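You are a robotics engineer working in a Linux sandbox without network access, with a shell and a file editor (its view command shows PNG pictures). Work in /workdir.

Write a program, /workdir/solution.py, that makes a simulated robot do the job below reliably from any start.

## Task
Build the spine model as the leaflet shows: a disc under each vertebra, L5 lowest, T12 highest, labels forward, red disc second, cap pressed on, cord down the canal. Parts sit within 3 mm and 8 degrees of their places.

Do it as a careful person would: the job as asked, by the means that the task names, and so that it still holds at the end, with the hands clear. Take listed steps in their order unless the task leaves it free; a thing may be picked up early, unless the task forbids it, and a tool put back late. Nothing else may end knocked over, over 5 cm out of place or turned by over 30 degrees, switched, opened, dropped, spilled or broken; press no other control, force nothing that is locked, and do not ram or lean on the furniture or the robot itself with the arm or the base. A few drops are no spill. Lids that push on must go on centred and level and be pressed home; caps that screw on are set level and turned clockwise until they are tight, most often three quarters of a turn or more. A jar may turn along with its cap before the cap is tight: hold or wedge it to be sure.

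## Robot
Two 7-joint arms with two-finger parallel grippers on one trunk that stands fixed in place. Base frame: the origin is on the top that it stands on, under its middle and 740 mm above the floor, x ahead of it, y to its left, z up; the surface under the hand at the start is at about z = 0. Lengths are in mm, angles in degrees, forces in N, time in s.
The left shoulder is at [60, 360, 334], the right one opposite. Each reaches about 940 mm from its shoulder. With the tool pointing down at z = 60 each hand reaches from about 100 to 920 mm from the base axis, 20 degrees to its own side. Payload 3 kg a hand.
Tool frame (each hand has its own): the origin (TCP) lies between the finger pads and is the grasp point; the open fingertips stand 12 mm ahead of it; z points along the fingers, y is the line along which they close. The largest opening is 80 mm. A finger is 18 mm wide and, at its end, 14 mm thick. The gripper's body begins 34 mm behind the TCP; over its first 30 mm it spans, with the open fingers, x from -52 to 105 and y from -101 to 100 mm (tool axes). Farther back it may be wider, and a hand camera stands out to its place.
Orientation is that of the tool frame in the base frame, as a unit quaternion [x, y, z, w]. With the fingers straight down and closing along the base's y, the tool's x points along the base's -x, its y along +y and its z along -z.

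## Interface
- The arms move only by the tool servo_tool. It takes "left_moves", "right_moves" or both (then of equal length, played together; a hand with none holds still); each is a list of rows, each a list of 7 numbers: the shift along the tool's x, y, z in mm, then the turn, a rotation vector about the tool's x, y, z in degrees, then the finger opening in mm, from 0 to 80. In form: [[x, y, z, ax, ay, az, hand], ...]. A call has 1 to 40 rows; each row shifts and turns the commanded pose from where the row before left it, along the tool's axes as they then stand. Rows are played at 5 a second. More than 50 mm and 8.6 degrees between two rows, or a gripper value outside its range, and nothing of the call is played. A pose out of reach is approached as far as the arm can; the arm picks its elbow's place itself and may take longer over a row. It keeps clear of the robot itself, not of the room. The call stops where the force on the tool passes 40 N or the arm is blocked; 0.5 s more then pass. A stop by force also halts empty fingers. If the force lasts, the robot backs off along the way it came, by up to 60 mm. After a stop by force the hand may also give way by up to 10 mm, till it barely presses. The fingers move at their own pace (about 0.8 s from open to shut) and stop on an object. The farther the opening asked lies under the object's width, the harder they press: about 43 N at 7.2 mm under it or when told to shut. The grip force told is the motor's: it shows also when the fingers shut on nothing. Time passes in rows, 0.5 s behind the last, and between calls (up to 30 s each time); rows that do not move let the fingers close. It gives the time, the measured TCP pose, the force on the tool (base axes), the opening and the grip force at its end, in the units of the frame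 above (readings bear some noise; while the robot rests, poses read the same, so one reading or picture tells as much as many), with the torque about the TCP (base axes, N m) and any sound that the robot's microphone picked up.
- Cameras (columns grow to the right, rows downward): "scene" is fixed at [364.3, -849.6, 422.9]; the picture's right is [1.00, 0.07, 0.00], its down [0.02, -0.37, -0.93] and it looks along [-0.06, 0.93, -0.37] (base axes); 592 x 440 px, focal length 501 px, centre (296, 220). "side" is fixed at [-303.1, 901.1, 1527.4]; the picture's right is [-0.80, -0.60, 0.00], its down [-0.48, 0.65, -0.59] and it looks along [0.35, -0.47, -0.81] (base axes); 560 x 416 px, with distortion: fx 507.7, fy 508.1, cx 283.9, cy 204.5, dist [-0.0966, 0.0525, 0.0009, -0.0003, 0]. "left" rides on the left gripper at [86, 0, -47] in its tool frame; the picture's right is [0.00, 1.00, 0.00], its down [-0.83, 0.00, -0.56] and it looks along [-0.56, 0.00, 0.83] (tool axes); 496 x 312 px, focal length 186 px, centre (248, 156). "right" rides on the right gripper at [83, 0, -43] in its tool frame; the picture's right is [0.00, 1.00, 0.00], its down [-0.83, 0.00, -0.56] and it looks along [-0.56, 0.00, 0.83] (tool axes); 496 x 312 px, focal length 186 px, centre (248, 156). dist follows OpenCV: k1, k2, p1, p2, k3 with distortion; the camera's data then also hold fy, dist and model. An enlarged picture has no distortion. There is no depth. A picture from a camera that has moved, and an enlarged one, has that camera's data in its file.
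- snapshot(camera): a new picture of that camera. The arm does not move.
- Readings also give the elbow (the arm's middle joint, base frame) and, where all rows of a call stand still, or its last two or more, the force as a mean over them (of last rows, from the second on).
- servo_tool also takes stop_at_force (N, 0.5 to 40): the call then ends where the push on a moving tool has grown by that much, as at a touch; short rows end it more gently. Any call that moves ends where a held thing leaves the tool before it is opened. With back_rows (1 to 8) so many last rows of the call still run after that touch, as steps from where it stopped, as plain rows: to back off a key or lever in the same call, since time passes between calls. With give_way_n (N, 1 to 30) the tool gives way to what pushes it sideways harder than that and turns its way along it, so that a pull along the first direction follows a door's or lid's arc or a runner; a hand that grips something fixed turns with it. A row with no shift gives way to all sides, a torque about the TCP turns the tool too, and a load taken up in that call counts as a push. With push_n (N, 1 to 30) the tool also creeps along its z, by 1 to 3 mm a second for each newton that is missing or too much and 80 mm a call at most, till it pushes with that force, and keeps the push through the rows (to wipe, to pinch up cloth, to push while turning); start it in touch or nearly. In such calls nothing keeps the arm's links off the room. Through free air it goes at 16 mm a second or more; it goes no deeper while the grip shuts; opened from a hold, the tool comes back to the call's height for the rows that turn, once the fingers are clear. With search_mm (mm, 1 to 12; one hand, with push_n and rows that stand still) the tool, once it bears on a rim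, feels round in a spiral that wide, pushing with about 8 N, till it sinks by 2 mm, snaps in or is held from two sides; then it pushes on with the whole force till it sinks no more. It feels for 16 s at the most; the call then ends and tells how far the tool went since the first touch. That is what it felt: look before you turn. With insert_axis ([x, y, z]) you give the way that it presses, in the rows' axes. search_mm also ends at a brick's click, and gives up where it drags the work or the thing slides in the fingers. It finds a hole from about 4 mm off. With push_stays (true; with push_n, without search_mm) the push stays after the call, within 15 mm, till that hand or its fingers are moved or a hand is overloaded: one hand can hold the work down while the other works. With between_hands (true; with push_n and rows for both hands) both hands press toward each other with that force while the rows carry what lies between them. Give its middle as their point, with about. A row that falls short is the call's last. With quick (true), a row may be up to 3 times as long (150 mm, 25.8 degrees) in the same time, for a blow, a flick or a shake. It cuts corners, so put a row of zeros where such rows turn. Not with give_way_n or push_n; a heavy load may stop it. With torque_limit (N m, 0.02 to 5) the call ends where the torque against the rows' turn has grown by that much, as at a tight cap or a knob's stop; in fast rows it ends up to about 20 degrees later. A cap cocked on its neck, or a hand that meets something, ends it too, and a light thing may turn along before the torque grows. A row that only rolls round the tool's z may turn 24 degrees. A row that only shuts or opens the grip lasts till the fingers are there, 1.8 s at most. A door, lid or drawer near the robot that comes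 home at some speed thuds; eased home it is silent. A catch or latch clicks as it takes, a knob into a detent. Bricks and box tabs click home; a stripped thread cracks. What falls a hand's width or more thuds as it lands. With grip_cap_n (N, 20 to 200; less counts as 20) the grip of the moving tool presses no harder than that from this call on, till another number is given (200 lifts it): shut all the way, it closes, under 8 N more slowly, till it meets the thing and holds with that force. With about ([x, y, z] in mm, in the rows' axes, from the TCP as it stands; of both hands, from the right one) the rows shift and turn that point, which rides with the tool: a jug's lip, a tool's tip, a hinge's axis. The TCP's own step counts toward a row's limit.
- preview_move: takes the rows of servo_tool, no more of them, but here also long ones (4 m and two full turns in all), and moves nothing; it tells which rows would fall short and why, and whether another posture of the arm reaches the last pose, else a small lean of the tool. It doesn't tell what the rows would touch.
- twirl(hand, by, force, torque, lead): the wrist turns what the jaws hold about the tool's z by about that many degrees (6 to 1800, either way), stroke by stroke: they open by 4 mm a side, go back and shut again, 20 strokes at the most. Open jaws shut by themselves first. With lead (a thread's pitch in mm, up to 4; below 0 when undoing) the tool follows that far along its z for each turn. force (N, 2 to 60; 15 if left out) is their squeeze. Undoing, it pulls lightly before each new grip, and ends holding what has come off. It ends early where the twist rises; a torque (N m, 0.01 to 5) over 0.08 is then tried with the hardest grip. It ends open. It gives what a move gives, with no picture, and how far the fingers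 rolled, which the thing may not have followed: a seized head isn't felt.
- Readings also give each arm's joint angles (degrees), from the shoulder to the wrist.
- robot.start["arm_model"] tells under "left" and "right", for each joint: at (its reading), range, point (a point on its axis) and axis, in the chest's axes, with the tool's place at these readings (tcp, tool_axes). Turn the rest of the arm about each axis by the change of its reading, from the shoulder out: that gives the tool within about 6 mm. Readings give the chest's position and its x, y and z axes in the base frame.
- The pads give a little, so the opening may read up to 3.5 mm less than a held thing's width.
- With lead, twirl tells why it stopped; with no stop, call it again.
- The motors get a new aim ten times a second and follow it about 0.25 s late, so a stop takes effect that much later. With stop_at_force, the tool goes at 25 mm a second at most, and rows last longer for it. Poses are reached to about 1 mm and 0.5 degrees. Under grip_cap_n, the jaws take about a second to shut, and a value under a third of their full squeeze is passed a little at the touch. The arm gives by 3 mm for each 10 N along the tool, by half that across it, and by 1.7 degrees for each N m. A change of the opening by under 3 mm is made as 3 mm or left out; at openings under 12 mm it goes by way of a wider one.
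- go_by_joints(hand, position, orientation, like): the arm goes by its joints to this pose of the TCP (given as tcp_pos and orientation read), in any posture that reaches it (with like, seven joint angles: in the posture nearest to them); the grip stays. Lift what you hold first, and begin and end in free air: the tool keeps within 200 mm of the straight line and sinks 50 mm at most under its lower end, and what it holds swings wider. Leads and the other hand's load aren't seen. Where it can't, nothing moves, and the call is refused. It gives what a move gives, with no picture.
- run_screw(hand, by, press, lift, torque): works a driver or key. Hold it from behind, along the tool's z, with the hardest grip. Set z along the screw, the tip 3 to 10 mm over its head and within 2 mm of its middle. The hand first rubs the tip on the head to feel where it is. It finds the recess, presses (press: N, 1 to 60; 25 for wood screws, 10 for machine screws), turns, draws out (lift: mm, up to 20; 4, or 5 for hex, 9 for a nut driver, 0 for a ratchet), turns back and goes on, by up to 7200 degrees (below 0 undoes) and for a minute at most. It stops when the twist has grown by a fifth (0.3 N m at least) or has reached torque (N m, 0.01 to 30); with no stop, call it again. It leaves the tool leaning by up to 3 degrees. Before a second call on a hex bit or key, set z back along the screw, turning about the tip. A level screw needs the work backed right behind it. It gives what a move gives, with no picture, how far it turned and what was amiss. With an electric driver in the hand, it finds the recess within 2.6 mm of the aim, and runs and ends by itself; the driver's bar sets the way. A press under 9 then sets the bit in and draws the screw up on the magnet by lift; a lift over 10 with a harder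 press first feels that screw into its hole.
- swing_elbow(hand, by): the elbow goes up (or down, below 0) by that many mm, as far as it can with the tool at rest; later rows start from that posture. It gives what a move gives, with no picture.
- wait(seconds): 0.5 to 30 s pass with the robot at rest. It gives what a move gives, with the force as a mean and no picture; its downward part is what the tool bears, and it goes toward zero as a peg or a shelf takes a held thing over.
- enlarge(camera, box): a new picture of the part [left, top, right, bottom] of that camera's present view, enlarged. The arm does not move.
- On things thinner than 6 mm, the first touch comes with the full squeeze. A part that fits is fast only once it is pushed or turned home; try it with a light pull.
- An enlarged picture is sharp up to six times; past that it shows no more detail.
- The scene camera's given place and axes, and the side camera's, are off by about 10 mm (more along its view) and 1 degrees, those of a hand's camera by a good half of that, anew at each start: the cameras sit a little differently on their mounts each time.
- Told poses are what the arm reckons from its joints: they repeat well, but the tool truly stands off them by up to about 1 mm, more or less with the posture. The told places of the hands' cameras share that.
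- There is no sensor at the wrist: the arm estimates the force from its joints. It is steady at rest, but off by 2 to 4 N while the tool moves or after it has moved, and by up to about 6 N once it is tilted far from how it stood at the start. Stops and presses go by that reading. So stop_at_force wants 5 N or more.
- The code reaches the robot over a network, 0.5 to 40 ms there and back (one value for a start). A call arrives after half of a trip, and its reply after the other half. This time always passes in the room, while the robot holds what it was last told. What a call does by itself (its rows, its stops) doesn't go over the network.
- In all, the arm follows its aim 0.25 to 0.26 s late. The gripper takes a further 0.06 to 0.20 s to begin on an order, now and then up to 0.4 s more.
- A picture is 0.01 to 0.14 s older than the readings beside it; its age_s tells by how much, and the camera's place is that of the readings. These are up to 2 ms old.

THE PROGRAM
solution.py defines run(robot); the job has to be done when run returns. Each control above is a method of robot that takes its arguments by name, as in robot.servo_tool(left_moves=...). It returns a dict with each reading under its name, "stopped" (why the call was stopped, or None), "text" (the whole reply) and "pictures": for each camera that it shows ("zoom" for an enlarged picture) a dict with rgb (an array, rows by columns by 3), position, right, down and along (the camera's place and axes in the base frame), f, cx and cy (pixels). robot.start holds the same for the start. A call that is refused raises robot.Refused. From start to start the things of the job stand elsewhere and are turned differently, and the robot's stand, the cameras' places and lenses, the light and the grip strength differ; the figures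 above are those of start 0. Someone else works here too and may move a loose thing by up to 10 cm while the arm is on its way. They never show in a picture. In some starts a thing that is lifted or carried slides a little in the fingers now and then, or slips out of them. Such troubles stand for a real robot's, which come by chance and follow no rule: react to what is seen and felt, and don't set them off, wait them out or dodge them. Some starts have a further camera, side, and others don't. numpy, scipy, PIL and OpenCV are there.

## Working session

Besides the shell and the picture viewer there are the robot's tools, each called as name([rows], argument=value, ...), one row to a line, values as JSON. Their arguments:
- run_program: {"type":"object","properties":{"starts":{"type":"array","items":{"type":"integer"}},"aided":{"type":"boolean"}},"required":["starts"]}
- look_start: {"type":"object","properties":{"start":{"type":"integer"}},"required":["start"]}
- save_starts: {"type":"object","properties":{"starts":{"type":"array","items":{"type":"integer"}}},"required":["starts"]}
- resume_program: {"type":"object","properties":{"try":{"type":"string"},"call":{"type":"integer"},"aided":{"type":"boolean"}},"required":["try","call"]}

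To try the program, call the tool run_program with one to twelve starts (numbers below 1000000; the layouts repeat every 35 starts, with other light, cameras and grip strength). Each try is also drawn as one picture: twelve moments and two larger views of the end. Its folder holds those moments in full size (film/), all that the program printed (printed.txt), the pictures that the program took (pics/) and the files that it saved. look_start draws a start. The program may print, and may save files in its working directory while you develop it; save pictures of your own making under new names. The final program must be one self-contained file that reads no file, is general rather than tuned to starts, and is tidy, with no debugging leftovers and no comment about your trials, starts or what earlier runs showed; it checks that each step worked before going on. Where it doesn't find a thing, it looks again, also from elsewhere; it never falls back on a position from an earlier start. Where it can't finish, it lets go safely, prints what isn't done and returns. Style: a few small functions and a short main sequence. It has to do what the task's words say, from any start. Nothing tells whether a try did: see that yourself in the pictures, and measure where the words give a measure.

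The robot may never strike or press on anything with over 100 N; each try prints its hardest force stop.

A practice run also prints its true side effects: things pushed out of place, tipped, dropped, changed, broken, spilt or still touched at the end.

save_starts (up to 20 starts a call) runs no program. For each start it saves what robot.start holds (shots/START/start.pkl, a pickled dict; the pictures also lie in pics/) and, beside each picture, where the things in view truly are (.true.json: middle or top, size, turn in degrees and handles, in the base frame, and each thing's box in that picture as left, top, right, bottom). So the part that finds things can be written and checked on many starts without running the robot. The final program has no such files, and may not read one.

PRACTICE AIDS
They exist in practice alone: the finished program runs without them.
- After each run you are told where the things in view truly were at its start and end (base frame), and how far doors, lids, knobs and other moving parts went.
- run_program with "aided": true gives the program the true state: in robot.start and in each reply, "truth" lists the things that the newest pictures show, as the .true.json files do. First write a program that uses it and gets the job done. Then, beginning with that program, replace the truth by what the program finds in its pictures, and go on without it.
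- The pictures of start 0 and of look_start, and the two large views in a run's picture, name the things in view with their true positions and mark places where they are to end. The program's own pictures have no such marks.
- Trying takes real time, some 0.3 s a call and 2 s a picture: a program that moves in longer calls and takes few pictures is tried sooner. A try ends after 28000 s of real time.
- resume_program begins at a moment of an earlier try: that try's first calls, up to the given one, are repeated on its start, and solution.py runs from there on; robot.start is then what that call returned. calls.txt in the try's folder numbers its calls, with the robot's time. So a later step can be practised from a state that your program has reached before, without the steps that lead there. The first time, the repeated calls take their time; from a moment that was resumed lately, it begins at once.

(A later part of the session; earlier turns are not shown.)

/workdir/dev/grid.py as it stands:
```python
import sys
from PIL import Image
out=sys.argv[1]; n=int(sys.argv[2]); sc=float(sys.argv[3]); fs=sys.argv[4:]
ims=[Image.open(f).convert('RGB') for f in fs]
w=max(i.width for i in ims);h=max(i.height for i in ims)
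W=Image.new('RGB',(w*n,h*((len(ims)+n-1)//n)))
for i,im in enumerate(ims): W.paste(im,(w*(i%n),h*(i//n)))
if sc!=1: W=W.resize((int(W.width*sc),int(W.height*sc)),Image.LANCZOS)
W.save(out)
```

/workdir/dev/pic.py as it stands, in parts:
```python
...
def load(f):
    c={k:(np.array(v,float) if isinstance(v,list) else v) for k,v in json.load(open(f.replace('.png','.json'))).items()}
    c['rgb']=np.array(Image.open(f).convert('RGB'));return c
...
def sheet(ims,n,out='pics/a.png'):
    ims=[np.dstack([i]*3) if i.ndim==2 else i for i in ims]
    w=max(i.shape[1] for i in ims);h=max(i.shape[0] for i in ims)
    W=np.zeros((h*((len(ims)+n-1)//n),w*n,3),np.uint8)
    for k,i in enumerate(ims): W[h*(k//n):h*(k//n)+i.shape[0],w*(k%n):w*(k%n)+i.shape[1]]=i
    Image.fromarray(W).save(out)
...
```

View /workdir/start0/pics/000_scene.png

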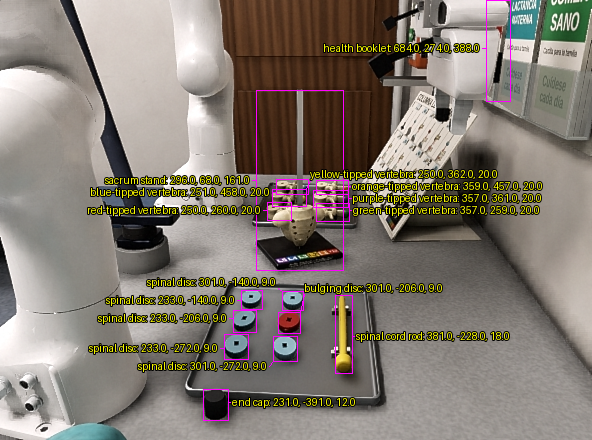

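```bash
cd /workdir && cat > dev/v1.py <<'E'
import pickle,glob,sys,numpy as np
sys.path.insert(0,'dev')
from pic import *
fs=sorted(glob.glob('runs/01[01]_*/data.pkl'))
ims=[]
for f in fs[:6]:
    d=pickle.load(open(f,'rb'));ims+=[d['left']['rgb'],d['right']['rgb']]
sheet(ims,4)
print(fs,list(d))
E
rm -f pics/a.png; python dev/v1.py; cat dev/tab.py; python dev/tab.py | head -50
```

```text
['runs/010_start1/data.pkl', 'runs/010_start31/data.pkl', 'runs/010_start32/data.pkl', 'runs/010_start5/data.pkl', 'runs/010_start6/data.pkl', 'runs/010_start8/data.pkl', 'runs/011_start13/data.pkl', 'runs/011_start16/data.pkl', 'runs/011_start2/data.pkl', 'runs/011_start27/data.pkl', 'runs/011_start34/data.pkl'] ['right', 'left', 'sacrum stand0', 'spinal disc1', 'purple-tipped vertebra2', 'bulging disc3', 'blue-tipped vertebra4', 'spinal disc5', 'green-tipped vertebra6', 'spinal disc7', 'yellow-tipped vertebra8', 'spinal disc9', 'orange-tipped vertebra10', 'spinal disc11', 'red-tipped vertebra12', 'spinal cord rod13', 'end cap14', 'truth']
import json,pickle,numpy as np
for s in range(35):
    st=pickle.load(open(f'shots/{s}/start.pkl','rb'))
    T=json.load(open(f'shots/{s}/pics/000_scene.true.json'))['things']
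    print('==',s,'L',st['left_tcp_pos'],'R',st['right_tcp_pos'],'cam',st['pictures']['scene']['position'],st['pictures']['scene']['f'],list(st['pictures']),st['chest position'])
    o=[]
    for t in sorted(T,key=lambda t:t['name']):
        o.append(f"{t['name'][:9]}{[int(v) for v in t['centre']]}y{int(t['yaw'])}"+(str([int(v) for v in t['size']]) if 'vert' in t['name'] else ''))
    print('  '+' '.join(o).replace(', ',','))
== 0 L [575.8, 385.9, 368.7] R [511.9, -184.4, 314.2] cam [ 364.3 -849.6  422.9] 501.3 ['scene', 'right', 'left', 'side'] [0.0, 0.0, 334.1]
  blue-tipp[251,458,20]y-94[88,86,31] bulging d[301,-206,9]y-96 end cap[231,-391,12]y-87 green-tip[357,259,20]y-90[94,86,31] health bo[684,274,388]y-90 orange-ti[359,457,20]y-94[78,85,31] purple-ti[357,361,20]y-85[86,87,31] red-tippe[250,260,20]y-90[62,84,31] sacrum st[296,68,161]y27 spinal co[381,-228,18]y180 spinal di[233,-272,9]y-81 spinal di[233,-140,9]y-86 spinal di[301,-272,9]y-81 spinal di[233,-206,9]y-96 spinal di[301,-140,9]y-86 yellow-ti[250,362,20]y-85[86,85,31]
== 1 L [492.2, 245.1, 323.2] R [494.7, -159.9, 373.2] cam [ 169.9 1354.2  527.8] 604.4 ['scene', 'right', 'left', 'side'] [-0.1, -0.0, 333.9]
  blue-tipp[235,452,20]y70[88,86,31] bulging d[315,-199,9]y-102 end cap[205,-325,16]y-137 green-tip[358,238,20]y-89[94,86,31] health bo[684,274,388]y-90 orange-ti[354,436,20]y-93[78,85,31] purple-ti[355,340,20]y-84[86,87,31] red-tippe[236,235,20]y102[62,84,31] sacrum st[177,65,161]y68 spinal co[392,-230,18]y174 spinal di[240,-257,9]y-87 spinal di[255,-126,9]y-92 spinal di[308,-265,9]y-87 spinal di[248,-192,9]y-102 spinal di[322,-133,9]y-92 yellow-ti[248,337,20]y-84[86,85,31]
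== 2 L [488.6, 277.2, 273.5] R [593.1, -149.4, 367.3] cam [141.8 993.2 438.8] 575.4 ['scene', 'right', 'left', 'side'] [0.0, 0.0, 334.0]
  blue-tipp[252,441,20]y-94[88,86,31] bulging d[301,-206,9]y-96 end cap[265,-330,16]y-90 green-tip[358,242,20]y-90[94,86,31] health bo[684,-76,388]y-90 orange-ti[360,440,20]y-94[78,85,31] purple-ti[359,344,20]y-85[86,87,31] red-tippe[251,243,20]y-90[62,84,31] sacrum st[204,35,161]y-80 spinal co[381,-228,18]y180 spinal di[214,-297,9]y-4 spinal di[233,-140,9]y-86 spinal di[301,-272,9]y-81 spinal di[233,-206,9]y-96 spinal di[301,-140,9]y-86 yellow-ti[251,345,20]y-85[86,85,31]
== 3 L [549.2, 399.2, 297.5] R [497.8, -172.8, 284.8] cam [ 340.8 -825.4  399. ] 530.3 ['scene', 'right', 'left', 'side'] [-0.0, 0.0, 334.1]
  blue-tipp[247,467,20]y-93[88,86,31] bulging d[307,-203,9]y-99 end cap[213,-333,16]y23 green-tip[359,270,20]y-89[94,86,31] health bo[684,274,388]y-90 orange-ti[356,469,20]y-93[78,85,31] purple-ti[357,373,20]y-84[86,87,31] red-tippe[252,268,20]y-89[62,84,31] sacrum st[237,35,161]y-115 spinal co[386,-230,18]y177 spinal di[236,-265,9]y-84 spinal di[243,-134,9]y-89 spinal di[304,-269,9]y-84 spinal di[239,-200,9]y-99 spinal di[311,-137,9]y-89 yellow-ti[250,371,20]y-84[86,85,31]
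== 4 L [584.0, 239.3, 272.1] R [597.7, -230.5, 357.2] cam [ 403.7 -834.4  517.9] 490.1 ['scene', 'right', 'left', 'side'] [-0.1, -0.1, 334.0]
  blue-tipp[248,429,20]y-94[88,86,31] bulging d[301,-206,9]y-96 end cap[211,-393,12]y134 green-tip[355,230,20]y-90[94,86,31] health bo[684,274,388]y-90 orange-ti[357,428,20]y-94[78,85,31] purple-ti[355,333,20]y-85[86,87,31] red-tippe[248,231,20]y-90[62,84,31] sacrum st[254,17,161]y94 spinal co[381,-228,18]y180 spinal di[233,-272,9]y-81 spinal di[233,-140,9]y-86 spinal di[301,-272,9]y-81 spinal di[233,-206,9]y-96 spinal di[301,-140,9]y-86 yellow-ti[248,333,20]y-85[86,85,31]
== 5 L [536.5, 279.0, 327.7] R [479.7, -71.8, 356.4] cam [ 566.5 -800.8  387. ] 527.2 ['scene', 'right', 'left', 'side'] [-0.0, 0.0, 334.2]
  blue-tipp[254,512,21]y-4[88,86,31] bulging d[303,-195,9]y-95 end cap[269,-393,12]y161 green-tip[363,250,20]y-90[94,86,31] health bo[684,274,388]y-90 orange-ti[364,448,20]y-94[78,85,31] purple-ti[363,352,20]y-85[86,87,31] red-tippe[256,250,20]y-90[62,84,31] sacrum st[202,75,161]y29 spinal co[384,-215,18]y-179 spinal di[239,-298,9]y-86 spinal di[234,-130,9]y-85 spinal di[304,-261,9]y-80 spinal di[235,-195,9]y-95 spinal di[302,-129,9]y-85 yellow-ti[255,352,20]y-85[86,85,31]
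== 6 L [601.8, -10.9, 376.6] R [401.1, -537.1, 381.9] cam [  434.4 -1007.3   416.3] 535.7 ['scene', 'right', 'left', 'side'] [-0.0, 0.1, 334.1]
  blue-tipp[247,252,20]y-92[88,86,31] bulging d[313,-411,9]y-94 end cap[282,-536,16]y-88 green-tip[361,57,20]y-88[94,86,31] health bo[684,74,388]y-90 orange-ti[383,316,21]y5[78,85,31] purple-ti[357,159,20]y-83[86,87,31] red-tippe[258,38,20]y28[62,84,31] sacrum st[205,-158,161]y159 spinal co[394,-429,18]y-178 spinal di[106,-503,5]y46 spinal di[243,-348,9]y-84 spinal di[316,-477,9]y-79 spinal di[245,-414,9]y-94 spinal di[310,-345,9]y-84 yellow-ti[250,156,20]y-83[86,85,31]
== 7 L [581.8, 345.8, 342.4] R [572.2, -170.7, 313.8] cam [  273.6 -1166.9   607.2] 604.4 ['scene', 'right', 'left', 'side'] [0.3, -0.1, 334.1]
  blue-tipp[235,473,20]y97[88,86,31] bulging d[309,-196,9]y-94 end cap[257,-384,12]y-152 green-tip[363,272,20]y-86[94,86,31] health bo[684,274,388]y-90 orange-ti[351,470,20]y-90[78,85,31] purple-ti[356,374,20]y-81[86,87,31] red-tippe[256,265,20]y-86[62,84,31] sacrum st[185,54,161]y-84 spinal co[390,-215,18]y-178 spinal di[244,-264,9]y-79 spinal di[239,-133,9]y-84 spinal di[312,-262,9]y-79 spinal di[241,-198,9]y-94 spinal di[307,-130,9]y-84 yellow-ti[249,367,20]y-81[86,85,31]
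== 8 L [493.0, 194.9, 302.0] R [603.3, -145.9, 318.9] cam [-93.3   6.2 877.3] 297.9 ['scene', 'right', 'left', 'side'] [-0.0, 0.2, 333.9]
  blue-tipp[251,446,20]y-96[88,86,31] bulging d[301,-206,9]y-96 end cap[202,-353,16]y-10 green-tip[353,244,20]y-92[94,86,31] health bo[684,-76,388]y-90 orange-ti[359,442,20]y-96[78,85,31] purple-ti[356,347,20]y-87[86,87,31] red-tippe[246,247,20]y-92[62,84,31] sacrum st[218,19,161]y4 spinal co[381,-228,18]y180 spinal di[258,-342,9]y-167 spinal di[233,-140,9]y-86 spinal di[301,-272,9]y-81 spinal di[233,-206,9]y-96 spinal di[301,-140,9]y-86 yellow-ti[248,350,20]y-87[86,85,31]
== 9 L [559.5, 279.1, 350.7] R [544.9, -127.6, 272.2] cam [  89.8 1010.4  479.9] 582.7 ['scene', 'right', 'left', 'side'] [0.1, 0.1, 334.1]
  blue-tipp[255,448,20]y-94[88,86,31] bulging d[316,-202,9]y-103 end cap[271,-334,16]y-43 green-tip[363,250,20]y-90[94,86,31] health bo[684,274,388]y-90 orange-ti[364,448,20]y-94[78,85,31] purple-ti[363,352,20]y-85[86,87,31] red-tippe[256,250,20]y-90[62,84,31] sacrum st[201,63,161]y115 spinal co[393,-233,18]y173 spinal di[241,-260,9]y-88 spinal di[256,-129,9]y-93 spinal di[308,-268,9]y-88 spinal di[248,-194,9]y-103 spinal di[324,-137,9]y-93 yellow-ti[255,352,20]y-85[86,85,31]
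== 10 L [503.5, 217.2, 380.0] R [601.7, -147.4, 356.9] cam [405.8 976.6 371.8] 534.1 ['scene', 'right', 'left', 'side'] [0.1, 0.1, 334.1]
  blue-tipp[254,467,20]y-97[88,86,31] bulging d[301,-206,9]y-96 end cap[248,-393,12]y-172 green-tip[344,237,20]y-91[94,86,31] health bo[684,-76,388]y-90 orange-ti[363,460,20]y-97[78,85,31] purple-ti[356,365,20]y-88[86,87,31] red-tippe[244,269,20]y-93[62,84,31] sacrum st[199,24,161]y121 spinal co[381,-228,18]y180 spinal di[233,-272,9]y-81 spinal di[233,-140,9]y-86 spinal di[301,-272,9]y-81 spinal di[233,-206,9]y-96 spinal di[301,-140,9]y-86 yellow-ti[249,371,20]y-88[86,85,31]
== 11 L [571.2, 255.8, 312.2] R [600.9, -162.8, 361.8] cam [102.1 926.  588. ] 503.6 ['scene', 'right', 'left', 'side'] [0.1, 0.1, 334.0]
  blue-tipp[235,442,20]y-90[88,86,31] bulging d[301,-206,9]y-96 end cap[221,-396,12]y-81 green-tip[356,251,20]y-86[94,86,31] health bo[684,-76,388]y-90 orange-ti[348,473,20]y-104[78,85,31] purple-ti[349,353,20]y-81[86,87,31] red-tippe[249,244,20]y-86[62,84,31] sacrum st[328,52,161]y71 spinal co[381,-228,18]y180 spinal di[236,-324,9]y78 spinal di[233,-140,9]y-86 spinal di[301,-272,9]y-81 spinal di[233,-206,9]y-96 spinal di[301,-140,9]y-86 yellow-ti[242,346,20]y-81[86,85,31]
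== 12 L [521.2, 317.8, 300.3] R [644.9, -224.8, 322.7] cam [ 529.1 -842.2  406. ] 555.3 ['scene', 'right', 'left', 'side'] [-0.1, -0.1, 333.9]
  blue-tipp[241,435,20]y-93[88,86,31] bulging d[301,-206,9]y-96 end cap[232,-394,12]y51 green-tip[353,239,20]y-89[94,86,31] health bo[684,-76,388]y-90 orange-ti[350,437,20]y-93[78,85,31] purple-ti[351,341,20]y-84[86,87,31] red-tippe[246,237,20]y-89[62,84,31] sacrum st[225,52,161]y149 spinal co[381,-228,18]y180 spinal di[209,-323,9]y90 spinal di[233,-140,9]y-86 spinal di[301,-272,9]y-81 spinal di[233,-206,9]y-96 spinal di[301,-140,9]y-86 yellow-ti[243,339,20]y-84[86,85,31]
== 13 L [554.8, 76.2, 310.5] R [544.7, -405.1, 328.9] cam [321.4 805.1 564.1] 469.3 ['scene', 'right', 'left', 'side'] [-0.0, 0.1, 334.0]
  blue-tipp[235,363,20]y12[88,86,31] bulging d[318,-301,9]y-96 end cap[267,-486,12]y108 green-tip[363,150,20]y-90[94,86,31] health bo[684,-1,388]y-90 orange-ti[364,348,20]y-94[78,85,31] purple-ti[363,252,20]y-85[86,87,31] red-tippe[256,150,20]y-90[62,84,31] sacrum st[189,-34,161]y162 spinal co[398,-323,18]y-180 spinal di[250,-367,9]y-81 spinal di[250,-235,9]y-86 spinal di[318,-367,9]y-81 spinal di[250,-301,9]y-96 spinal di[318,-235,9]y-86 yellow-ti[224,245,20]y-179[86,85,31]
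== 14 L [476.7, -89.6, 371.8] R [432.6, -522.4, 320.3] cam [458.9 786.2 557.9] 464.0 ['scene', 'right', 'left', 'side'] [-0.1, -0.0, 333.9]
  blue-tipp[255,248,20]y-94[88,86,31] bulging d[301,-406,9]y-96 end cap[220,-550,16]y157 green-tip[363,50,20]y-90[94,86,31] health bo[684,-101,388]y-90 orange-ti[364,248,20]y-94[78,85,31] purple-ti[363,152,20]y-85[86,87,31] red-tippe[229,37,20]y3[62,84,31] sacrum st[187,-167,161]y41 spinal co[381,-428,18]y180 spinal di[107,-541,5]y154 spinal di[233,-340,9]y-86 spinal di[301,-472,9]y-81 spinal di[233,-406,9]y-96 spinal di[301,-340,9]y-86 yellow-ti[255,152,20]y-85[86,85,31]
== 15 L [456.7, 328.5, 330.7] R [531.9, -107.6, 308.0] cam [-519.  1041.6  610.1] 604.4 ['scene', 'right', 'left', 'side'] [0.0, 0.2, 334.1]
  blue-tipp[243,463,20]y-94[88,86,31] bulging d[302,-207,9]y-94 end cap[227,-353,16]y-13 green-tip[351,265,20]y-90[94,86,31] health bo[684,-76,388]y-90 orange-ti[361,476,20]y3[78,85,31] purple-ti[351,367,20]y-85[86,87,31] red-tippe[244,265,20]y-90[62,84,31] sacrum st[177,72,161]y104 spinal co[383,-226,18]y-178 spinal di[236,-275,9]y-79 spinal di[232,-143,9]y-84 spinal di[304,-273,9]y-79 spinal di[234,-209,9]y-94 spinal di[300,-141,9]y-84 yellow-ti[244,367,20]y-85[86,85,31]
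== 16 L [612.5, 285.8, 346.1] R [513.9, -141.5, 287.3] cam [ 319.7 -886.3  400.2] 529.2 ['scene', 'right', 'left', 'side'] [-0.1, -0.0, 333.9]
  blue-tipp[251,464,20]y-96[88,86,31] bulging d[301,-206,9]y-96 end cap[230,-388,12]y139 green-tip[363,232,20]y93[94,86,31] health bo[684,274,388]y-90 orange-ti[359,459,20]y-96[78,85,31] purple-ti[354,364,20]y-87[86,87,31] red-tippe[244,266,20]y-92[62,84,31] sacrum st[179,27,161]y-157 spinal co[381,-228,18]y180 spinal di[233,-272,9]y-81 spinal di[233,-140,9]y-86 spinal di[301,-272,9]y-81 spinal di[233,-206,9]y-96 spinal di[301,-140,9]y-86 yellow-ti[247,368,20]y-87[86,85,31]
== 17 L [474.9, 288.9, 365.2] R [607.1, -161.3, 353.4] cam [ 243.  -820.   386.1] 501.0 ['scene', 'right', 'left', 'side'] [-0.0, -0.2, 334.0]
  blue-tipp[247,462,20]y-96[88,86,31] bulging d[301,-200,9]y-97 end cap[215,-345,16]y160 green-tip[349,261,20]y-92[94,86,31] health bo[684,-76,388]y-90 orange-ti[356,459,20]y-96[78,85,31] purple-ti[352,363,20]y-87[86,87,31] red-tippe[242,264,20]y-92[62,84,31] sacrum st[255,67,161]y166 spinal co[380,-223,18]y179 spinal di[232,-265,9]y-82 spinal di[234,-133,9]y-87 spinal di[300,-266,9]y-82 spinal di[233,-199,9]y-97 spinal di[302,-134,9]y-87 yellow-ti[244,366,20]y-87[86,85,31]
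== 18 L [578.5, 355.5, 288.2] R [618.2, -165.8, 314.8] cam [536.5 996.2 401.1] 509.0 ['scene', 'right', 'left', 'side'] [0.0, -0.1, 334.0]
  blue-tipp[255,448,20]y-94[88,86,31] bulging d[316,-221,9]y-101 end cap[268,-341,16]y-95 green-tip[367,242,20]y2[94,86,31] health bo[684,-76,388]y-90 orange-ti[364,448,20]y-94[78,85,31] purple-ti[363,352,20]y-85[86,87,31] red-tippe[256,250,20]y-90[62,84,31] sacrum st[176,25,161]y141 spinal co[393,-250,18]y175 spinal di[242,-280,9]y-86 spinal di[254,-148,9]y-91 spinal di[309,-286,9]y-86 spinal di[248,-214,9]y-101 spinal di[322,-155,9]y-91 yellow-ti[255,352,20]y-85[86,85,31]
== 19 L [484.0, 226.8, 326.8] R [630.8, -228.8, 351.8] cam [ 76.1 944.4 436. ] 543.0 ['scene', 'right', 'left', 'side'] [0.0, -0.1, 333.8]
  blue-tipp[261,443,20]y-12[88,86,31] bulging d[301,-206,9]y-96 end cap[239,-393,12]y177 green-tip[358,228,20]y-93[94,86,31] health bo[684,-76,388]y-90 orange-ti[368,426,20]y-97[78,85,31] purple-ti[362,330,20]y-88[86,87,31] red-tippe[251,233,20]y-93[62,84,31] sacrum st[314,43,161]y1 spinal co[381,-228,18]y180 spinal di[285,-331,9]y-6 spinal di[233,-140,9]y-86 spinal di[301,-272,9]y-81 spinal di[233,-206,9]y-96 spinal di[301,-140,9]y-86 yellow-ti[255,335,20]y-88[86,85,31]
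== 20 L [559.3, 233.9, 306.9] R [571.5, -193.5, 374.1] cam [  62.  1010.6  452.3] 603.9 ['scene', 'right', 'left', 'side'] [-0.2, -0.1, 334.2]
  blue-tipp[246,427,20]y-91[88,86,31] bulging d[303,-209,9]y-97 end cap[266,-333,16]y-91 green-tip[363,234,20]y-87[94,86,31] health bo[684,274,388]y-90 orange-ti[354,432,20]y-91[78,85,31] purple-ti[358,336,20]y-82[86,87,31] red-tippe[256,229,20]y-87[62,84,31] sacrum st[282,58,161]y-20 spinal co[383,-232,18]y179 spinal di[234,-274,9]y-82 spinal di[236,-142,9]y-87 spinal di[302,-275,9]y-82 spinal di[235,-208,9]y-97 spinal di[304,-143,9]y-87 yellow-ti[251,331,20]y-82[86,85,31]
== 21 L [538.1, 358.4, 358.5] R [630.8, -187.3, 324.0] cam [  348.2 -1142.4   575.6] 604.4 ['scene', 'right', 'left', 'side'] [-0.0, 0.0, 333.9]
  blue-tipp[237,467,20]y89[88,86,31] bulging d[304,-200,9]y-92 end cap[215,-342,16]y-35 green-tip[350,243,20]y-90[94,86,31] health bo[684,-76,388]y-90 orange-ti[351,441,20]y-94[78,85,31] purple-ti[350,345,20]y-85[86,87,31] red-tippe[243,243,20]y-90[62,84,31] sacrum st[262,57,161]y-36 spinal co[386,-217,18]y-176 spinal di[241,-271,9]y-77 spinal di[232,-139,9]y-82 spinal di[309,-266,9]y-77 spinal di[237,-205,9]y-92 spinal di[300,-135,9]y-82 yellow-ti[243,345,20]y-85[86,85,31]
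== 22 L [465.5, 336.3, 331.9] R [509.5, -163.1, 344.1] cam [  289.8 -1236.5   414.7] 604.4 ['scene', 'right', 'left', 'side'] [0.0, 0.0, 334.0]
  blue-tipp[242,451,20]y-90[88,86,31] bulging d[306,-205,9]y-108 end cap[231,-381,12]y150 green-tip[362,260,20]y-86[94,86,31] health bo[684,-76,388]y-90 orange-ti[350,458,20]y-90[78,85,31] purple-ti[355,362,20]y-81[86,87,31] red-tippe[255,253,20]y-86[62,84,31] sacrum st[299,74,161]y90 spinal co[380,-244,18]y168 spinal di[226,-256,9]y-93 spinal di[253,-127,9]y-98 spinal di[292,-270,9]y-93 spinal di[240,-191,9]y-108 spinal di[320,-141,9]y-98 yellow-ti[248,355,20]y-81[86,85,31]
== 23 L [547.0, 254.5, 299.7] R [506.1, -176.4, 291.2] cam [ 302.6 -798.   578.6] 504.1 ['scene', 'right', 'left', 'side'] [-0.1, -0.1, 333.9]
  blue-tipp[255,448,20]y-94[88,86,31] bulging d[301,-206,9]y-96 end cap[274,-349,16]y-170 green-tip[363,250,20]y-90[94,86,31] health bo[684,274,388]y-90 orange-ti[364,448,20]y-94[78,85,31] purple-ti[363,352,20]y-85[86,87,31] red-tippe[256,250,20]y-90[62,84,31] sacrum st[316,41,161]y12 spinal co[381,-228,18]y180 spinal di[213,-298,9]y-111 spinal di[233,-140,9]y-86 spinal di[301,-272,9]y-81 spinal di[233,-206,9]y-96 spinal di[301,-140,9]y-86 yellow-ti[255,352,20]y-85[86,85,31]
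== 24 L [487.2, 327.2, 379.9] R [542.6, -136.9, 300.5] cam [  443.5 -1182.9   549.1] 604.4 ['scene', 'right', 'left', 'side'] [-0.1, -0.0, 333.9]
  blue-tipp[245,448,20]y-94[88,86,31] bulging d[304,-193,9]y-99 end cap[274,-388,12]y-13 green-tip[352,249,20]y-90[94,86,31] health bo[684,-76,388]y-90 orange-ti[354,448,20]y-94[78,85,31] purple-ti[352,352,20]y-85[86,87,31] red-tippe[245,250,20]y-90[62,84,31] sacrum st[299,44,161]y62 spinal co[382,-219,18]y177 spinal di[232,-255,9]y-84 spinal di[240,-123,9]y-89 spinal di[300,-259,9]y-84 spinal di[236,-189,9]y-99 spinal di[307,-127,9]y-89 yellow-ti[245,353,20]y-85[86,85,31]
```

View /workdir/pics/a.png

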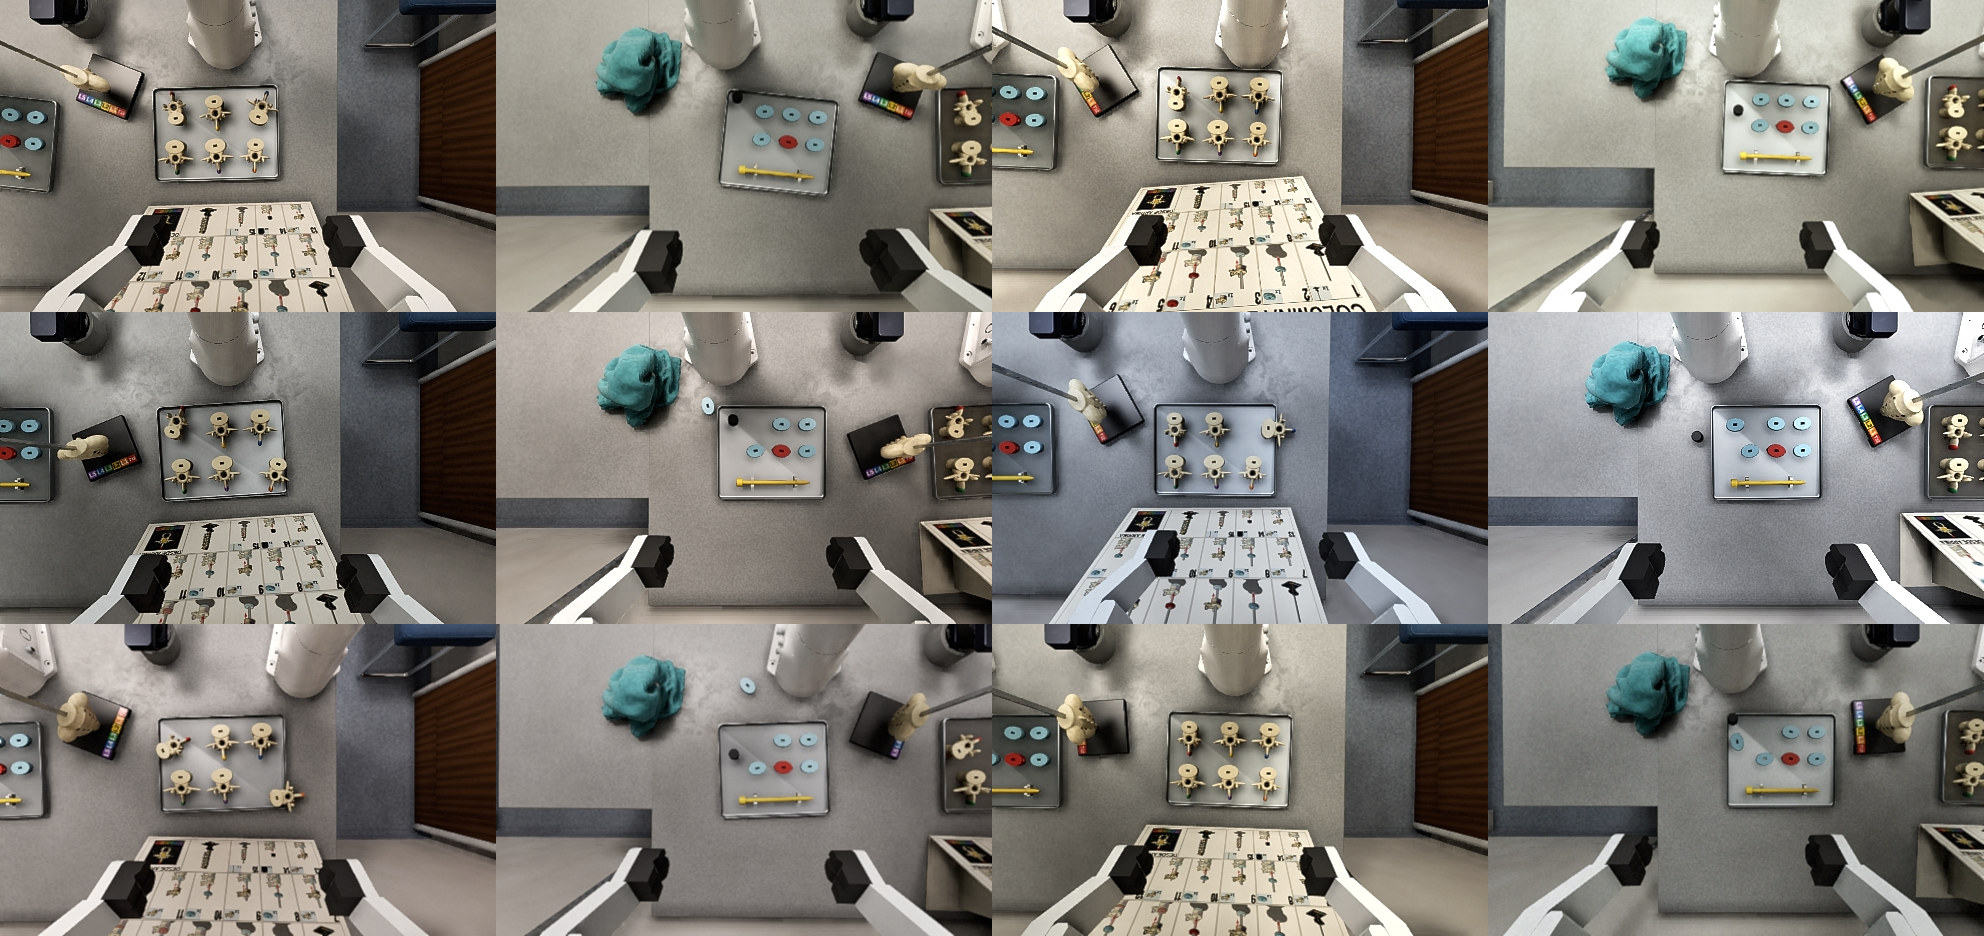

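```bash
cd /workdir && cat > dev/v1.py <<'E'
import pickle,glob,sys,numpy as np
sys.path.insert(0,'dev')
from pic import *
fs=sorted(glob.glob('runs/01[01]_*/data.pkl'))
ims=[]
for f in [fs[0],fs[6],fs[9],fs[10]]:
    d=pickle.load(open(f,'rb'))
    for k in ['sacrum stand0','spinal disc1','blue-tipped vertebra4','red-tipped vertebra12','spinal cord rod13','end cap14']:
        print(k,d[k]['rgb'].shape,d[k]['f'])
        ims.append(cv2.resize(d[k]['rgb'],None,fx=330/d[k]['rgb'].shape[1],fy=330/d[k]['rgb'].shape[1],interpolation=cv2.INTER_AREA))
sheet(ims,6)
E
rm -f pics/a.png; python dev/v1.py | head -6
```

```text
sacrum stand0 (312, 496, 3) 676.7
spinal disc1 (312, 496, 3) 994.2
blue-tipped vertebra4 (312, 496, 3) 966.0
red-tipped vertebra12 (312, 496, 3) 967.6
spinal cord rod13 (312, 496, 3) 665.5
end cap14 (312, 496, 3) 977.7
```

View /workdir/pics/a.png

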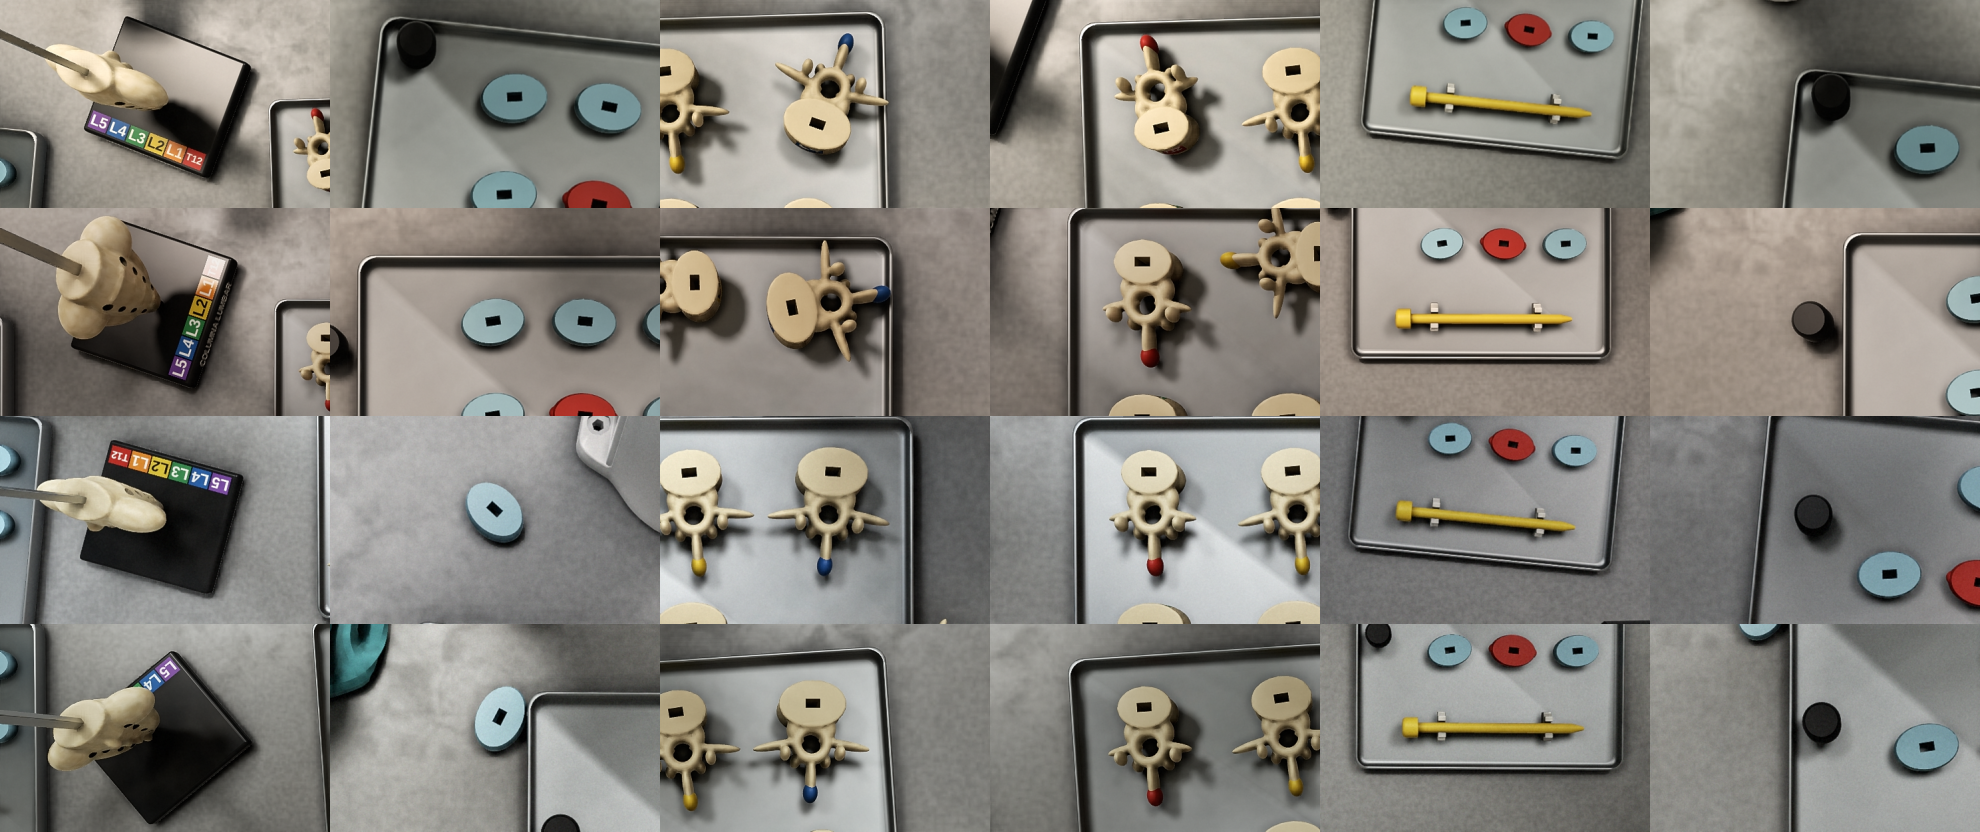

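```bash
cd /workdir && cat > dev/v1.py <<'E'
import pickle,glob,sys,numpy as np
sys.path.insert(0,'dev')
from pic import *
fs=sorted(glob.glob('runs/011_*/data.pkl'))
ims=[]
for f in fs:
    d=pickle.load(open(f,'rb'))
    for k in d:
        if k.startswith('rod'):
            ims.append(cv2.resize(d[k]['rgb'],None,fx=330/d[k]['rgb'].shape[1],fy=330/d[k]['rgb'].shape[1],interpolation=cv2.INTER_AREA))
sheet(ims,6)
E
rm -f pics/a.png; python dev/v1.py | head -6; ls runs/007_start0/pics runs/008_start0/pics
```

```text
runs/007_start0/pics:
000_left.json
000_left.png
000_right.json
000_right.png
000_scene.json
000_scene.png
000_side.json
000_side.png
008_right.json
008_right.png
009_zoom.json
009_zoom.png
010_zoom.json
010_zoom.png
014_right.json
014_right.png
015_zoom.json
015_zoom.png
017_zoom.json
017_zoom.png
020_zoom.json
020_zoom.png
022_right.json
022_right.png
023_zoom.json
023_zoom.png
024_zoom.json
024_zoom.png
026_zoom.json
026_zoom.png

runs/008_start0/pics:
000_left.json
000_left.png
000_right.json
000_right.png
000_scene.json
000_scene.png
000_side.json
000_side.png
019_zoom.json
019_zoom.png
021_zoom.json
021_zoom.png
036_zoom.json
036_zoom.png
038_zoom.json
038_zoom.png
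048_zoom.json
048_zoom.png
050_zoom.json
050_zoom.png
052_zoom.json
052_zoom.png
055_zoom.json
055_zoom.png
```

View /workdir/pics/a.png

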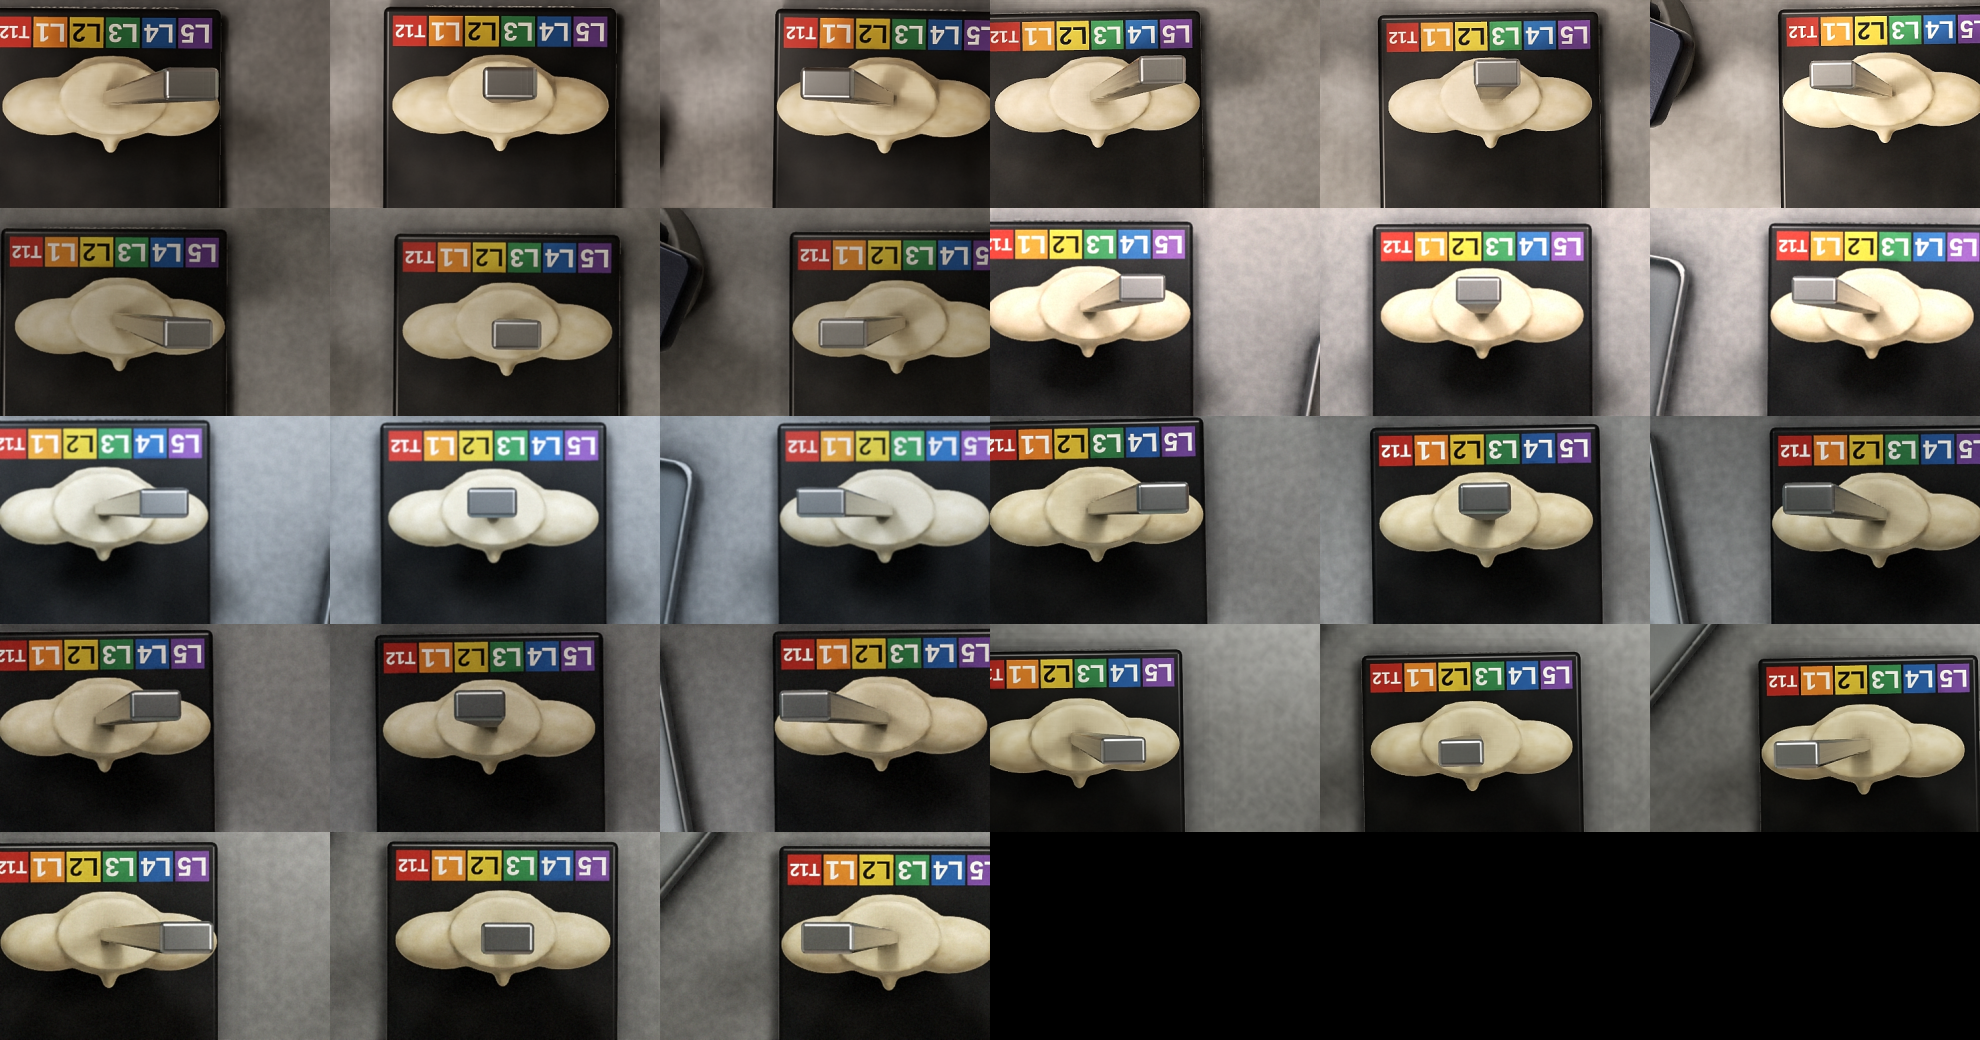

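```bash
cd /workdir && rm -f pics/a.png; python dev/grid.py pics/a.png 4 0.9 runs/007_start0/pics/0{08_right,09_zoom,10_zoom,14_right,15_zoom,17_zoom,20_zoom,22_right,23_zoom,24_zoom,26_zoom}.png runs/008_start0/pics/0*zoom.png
```

```text
(no output)
```

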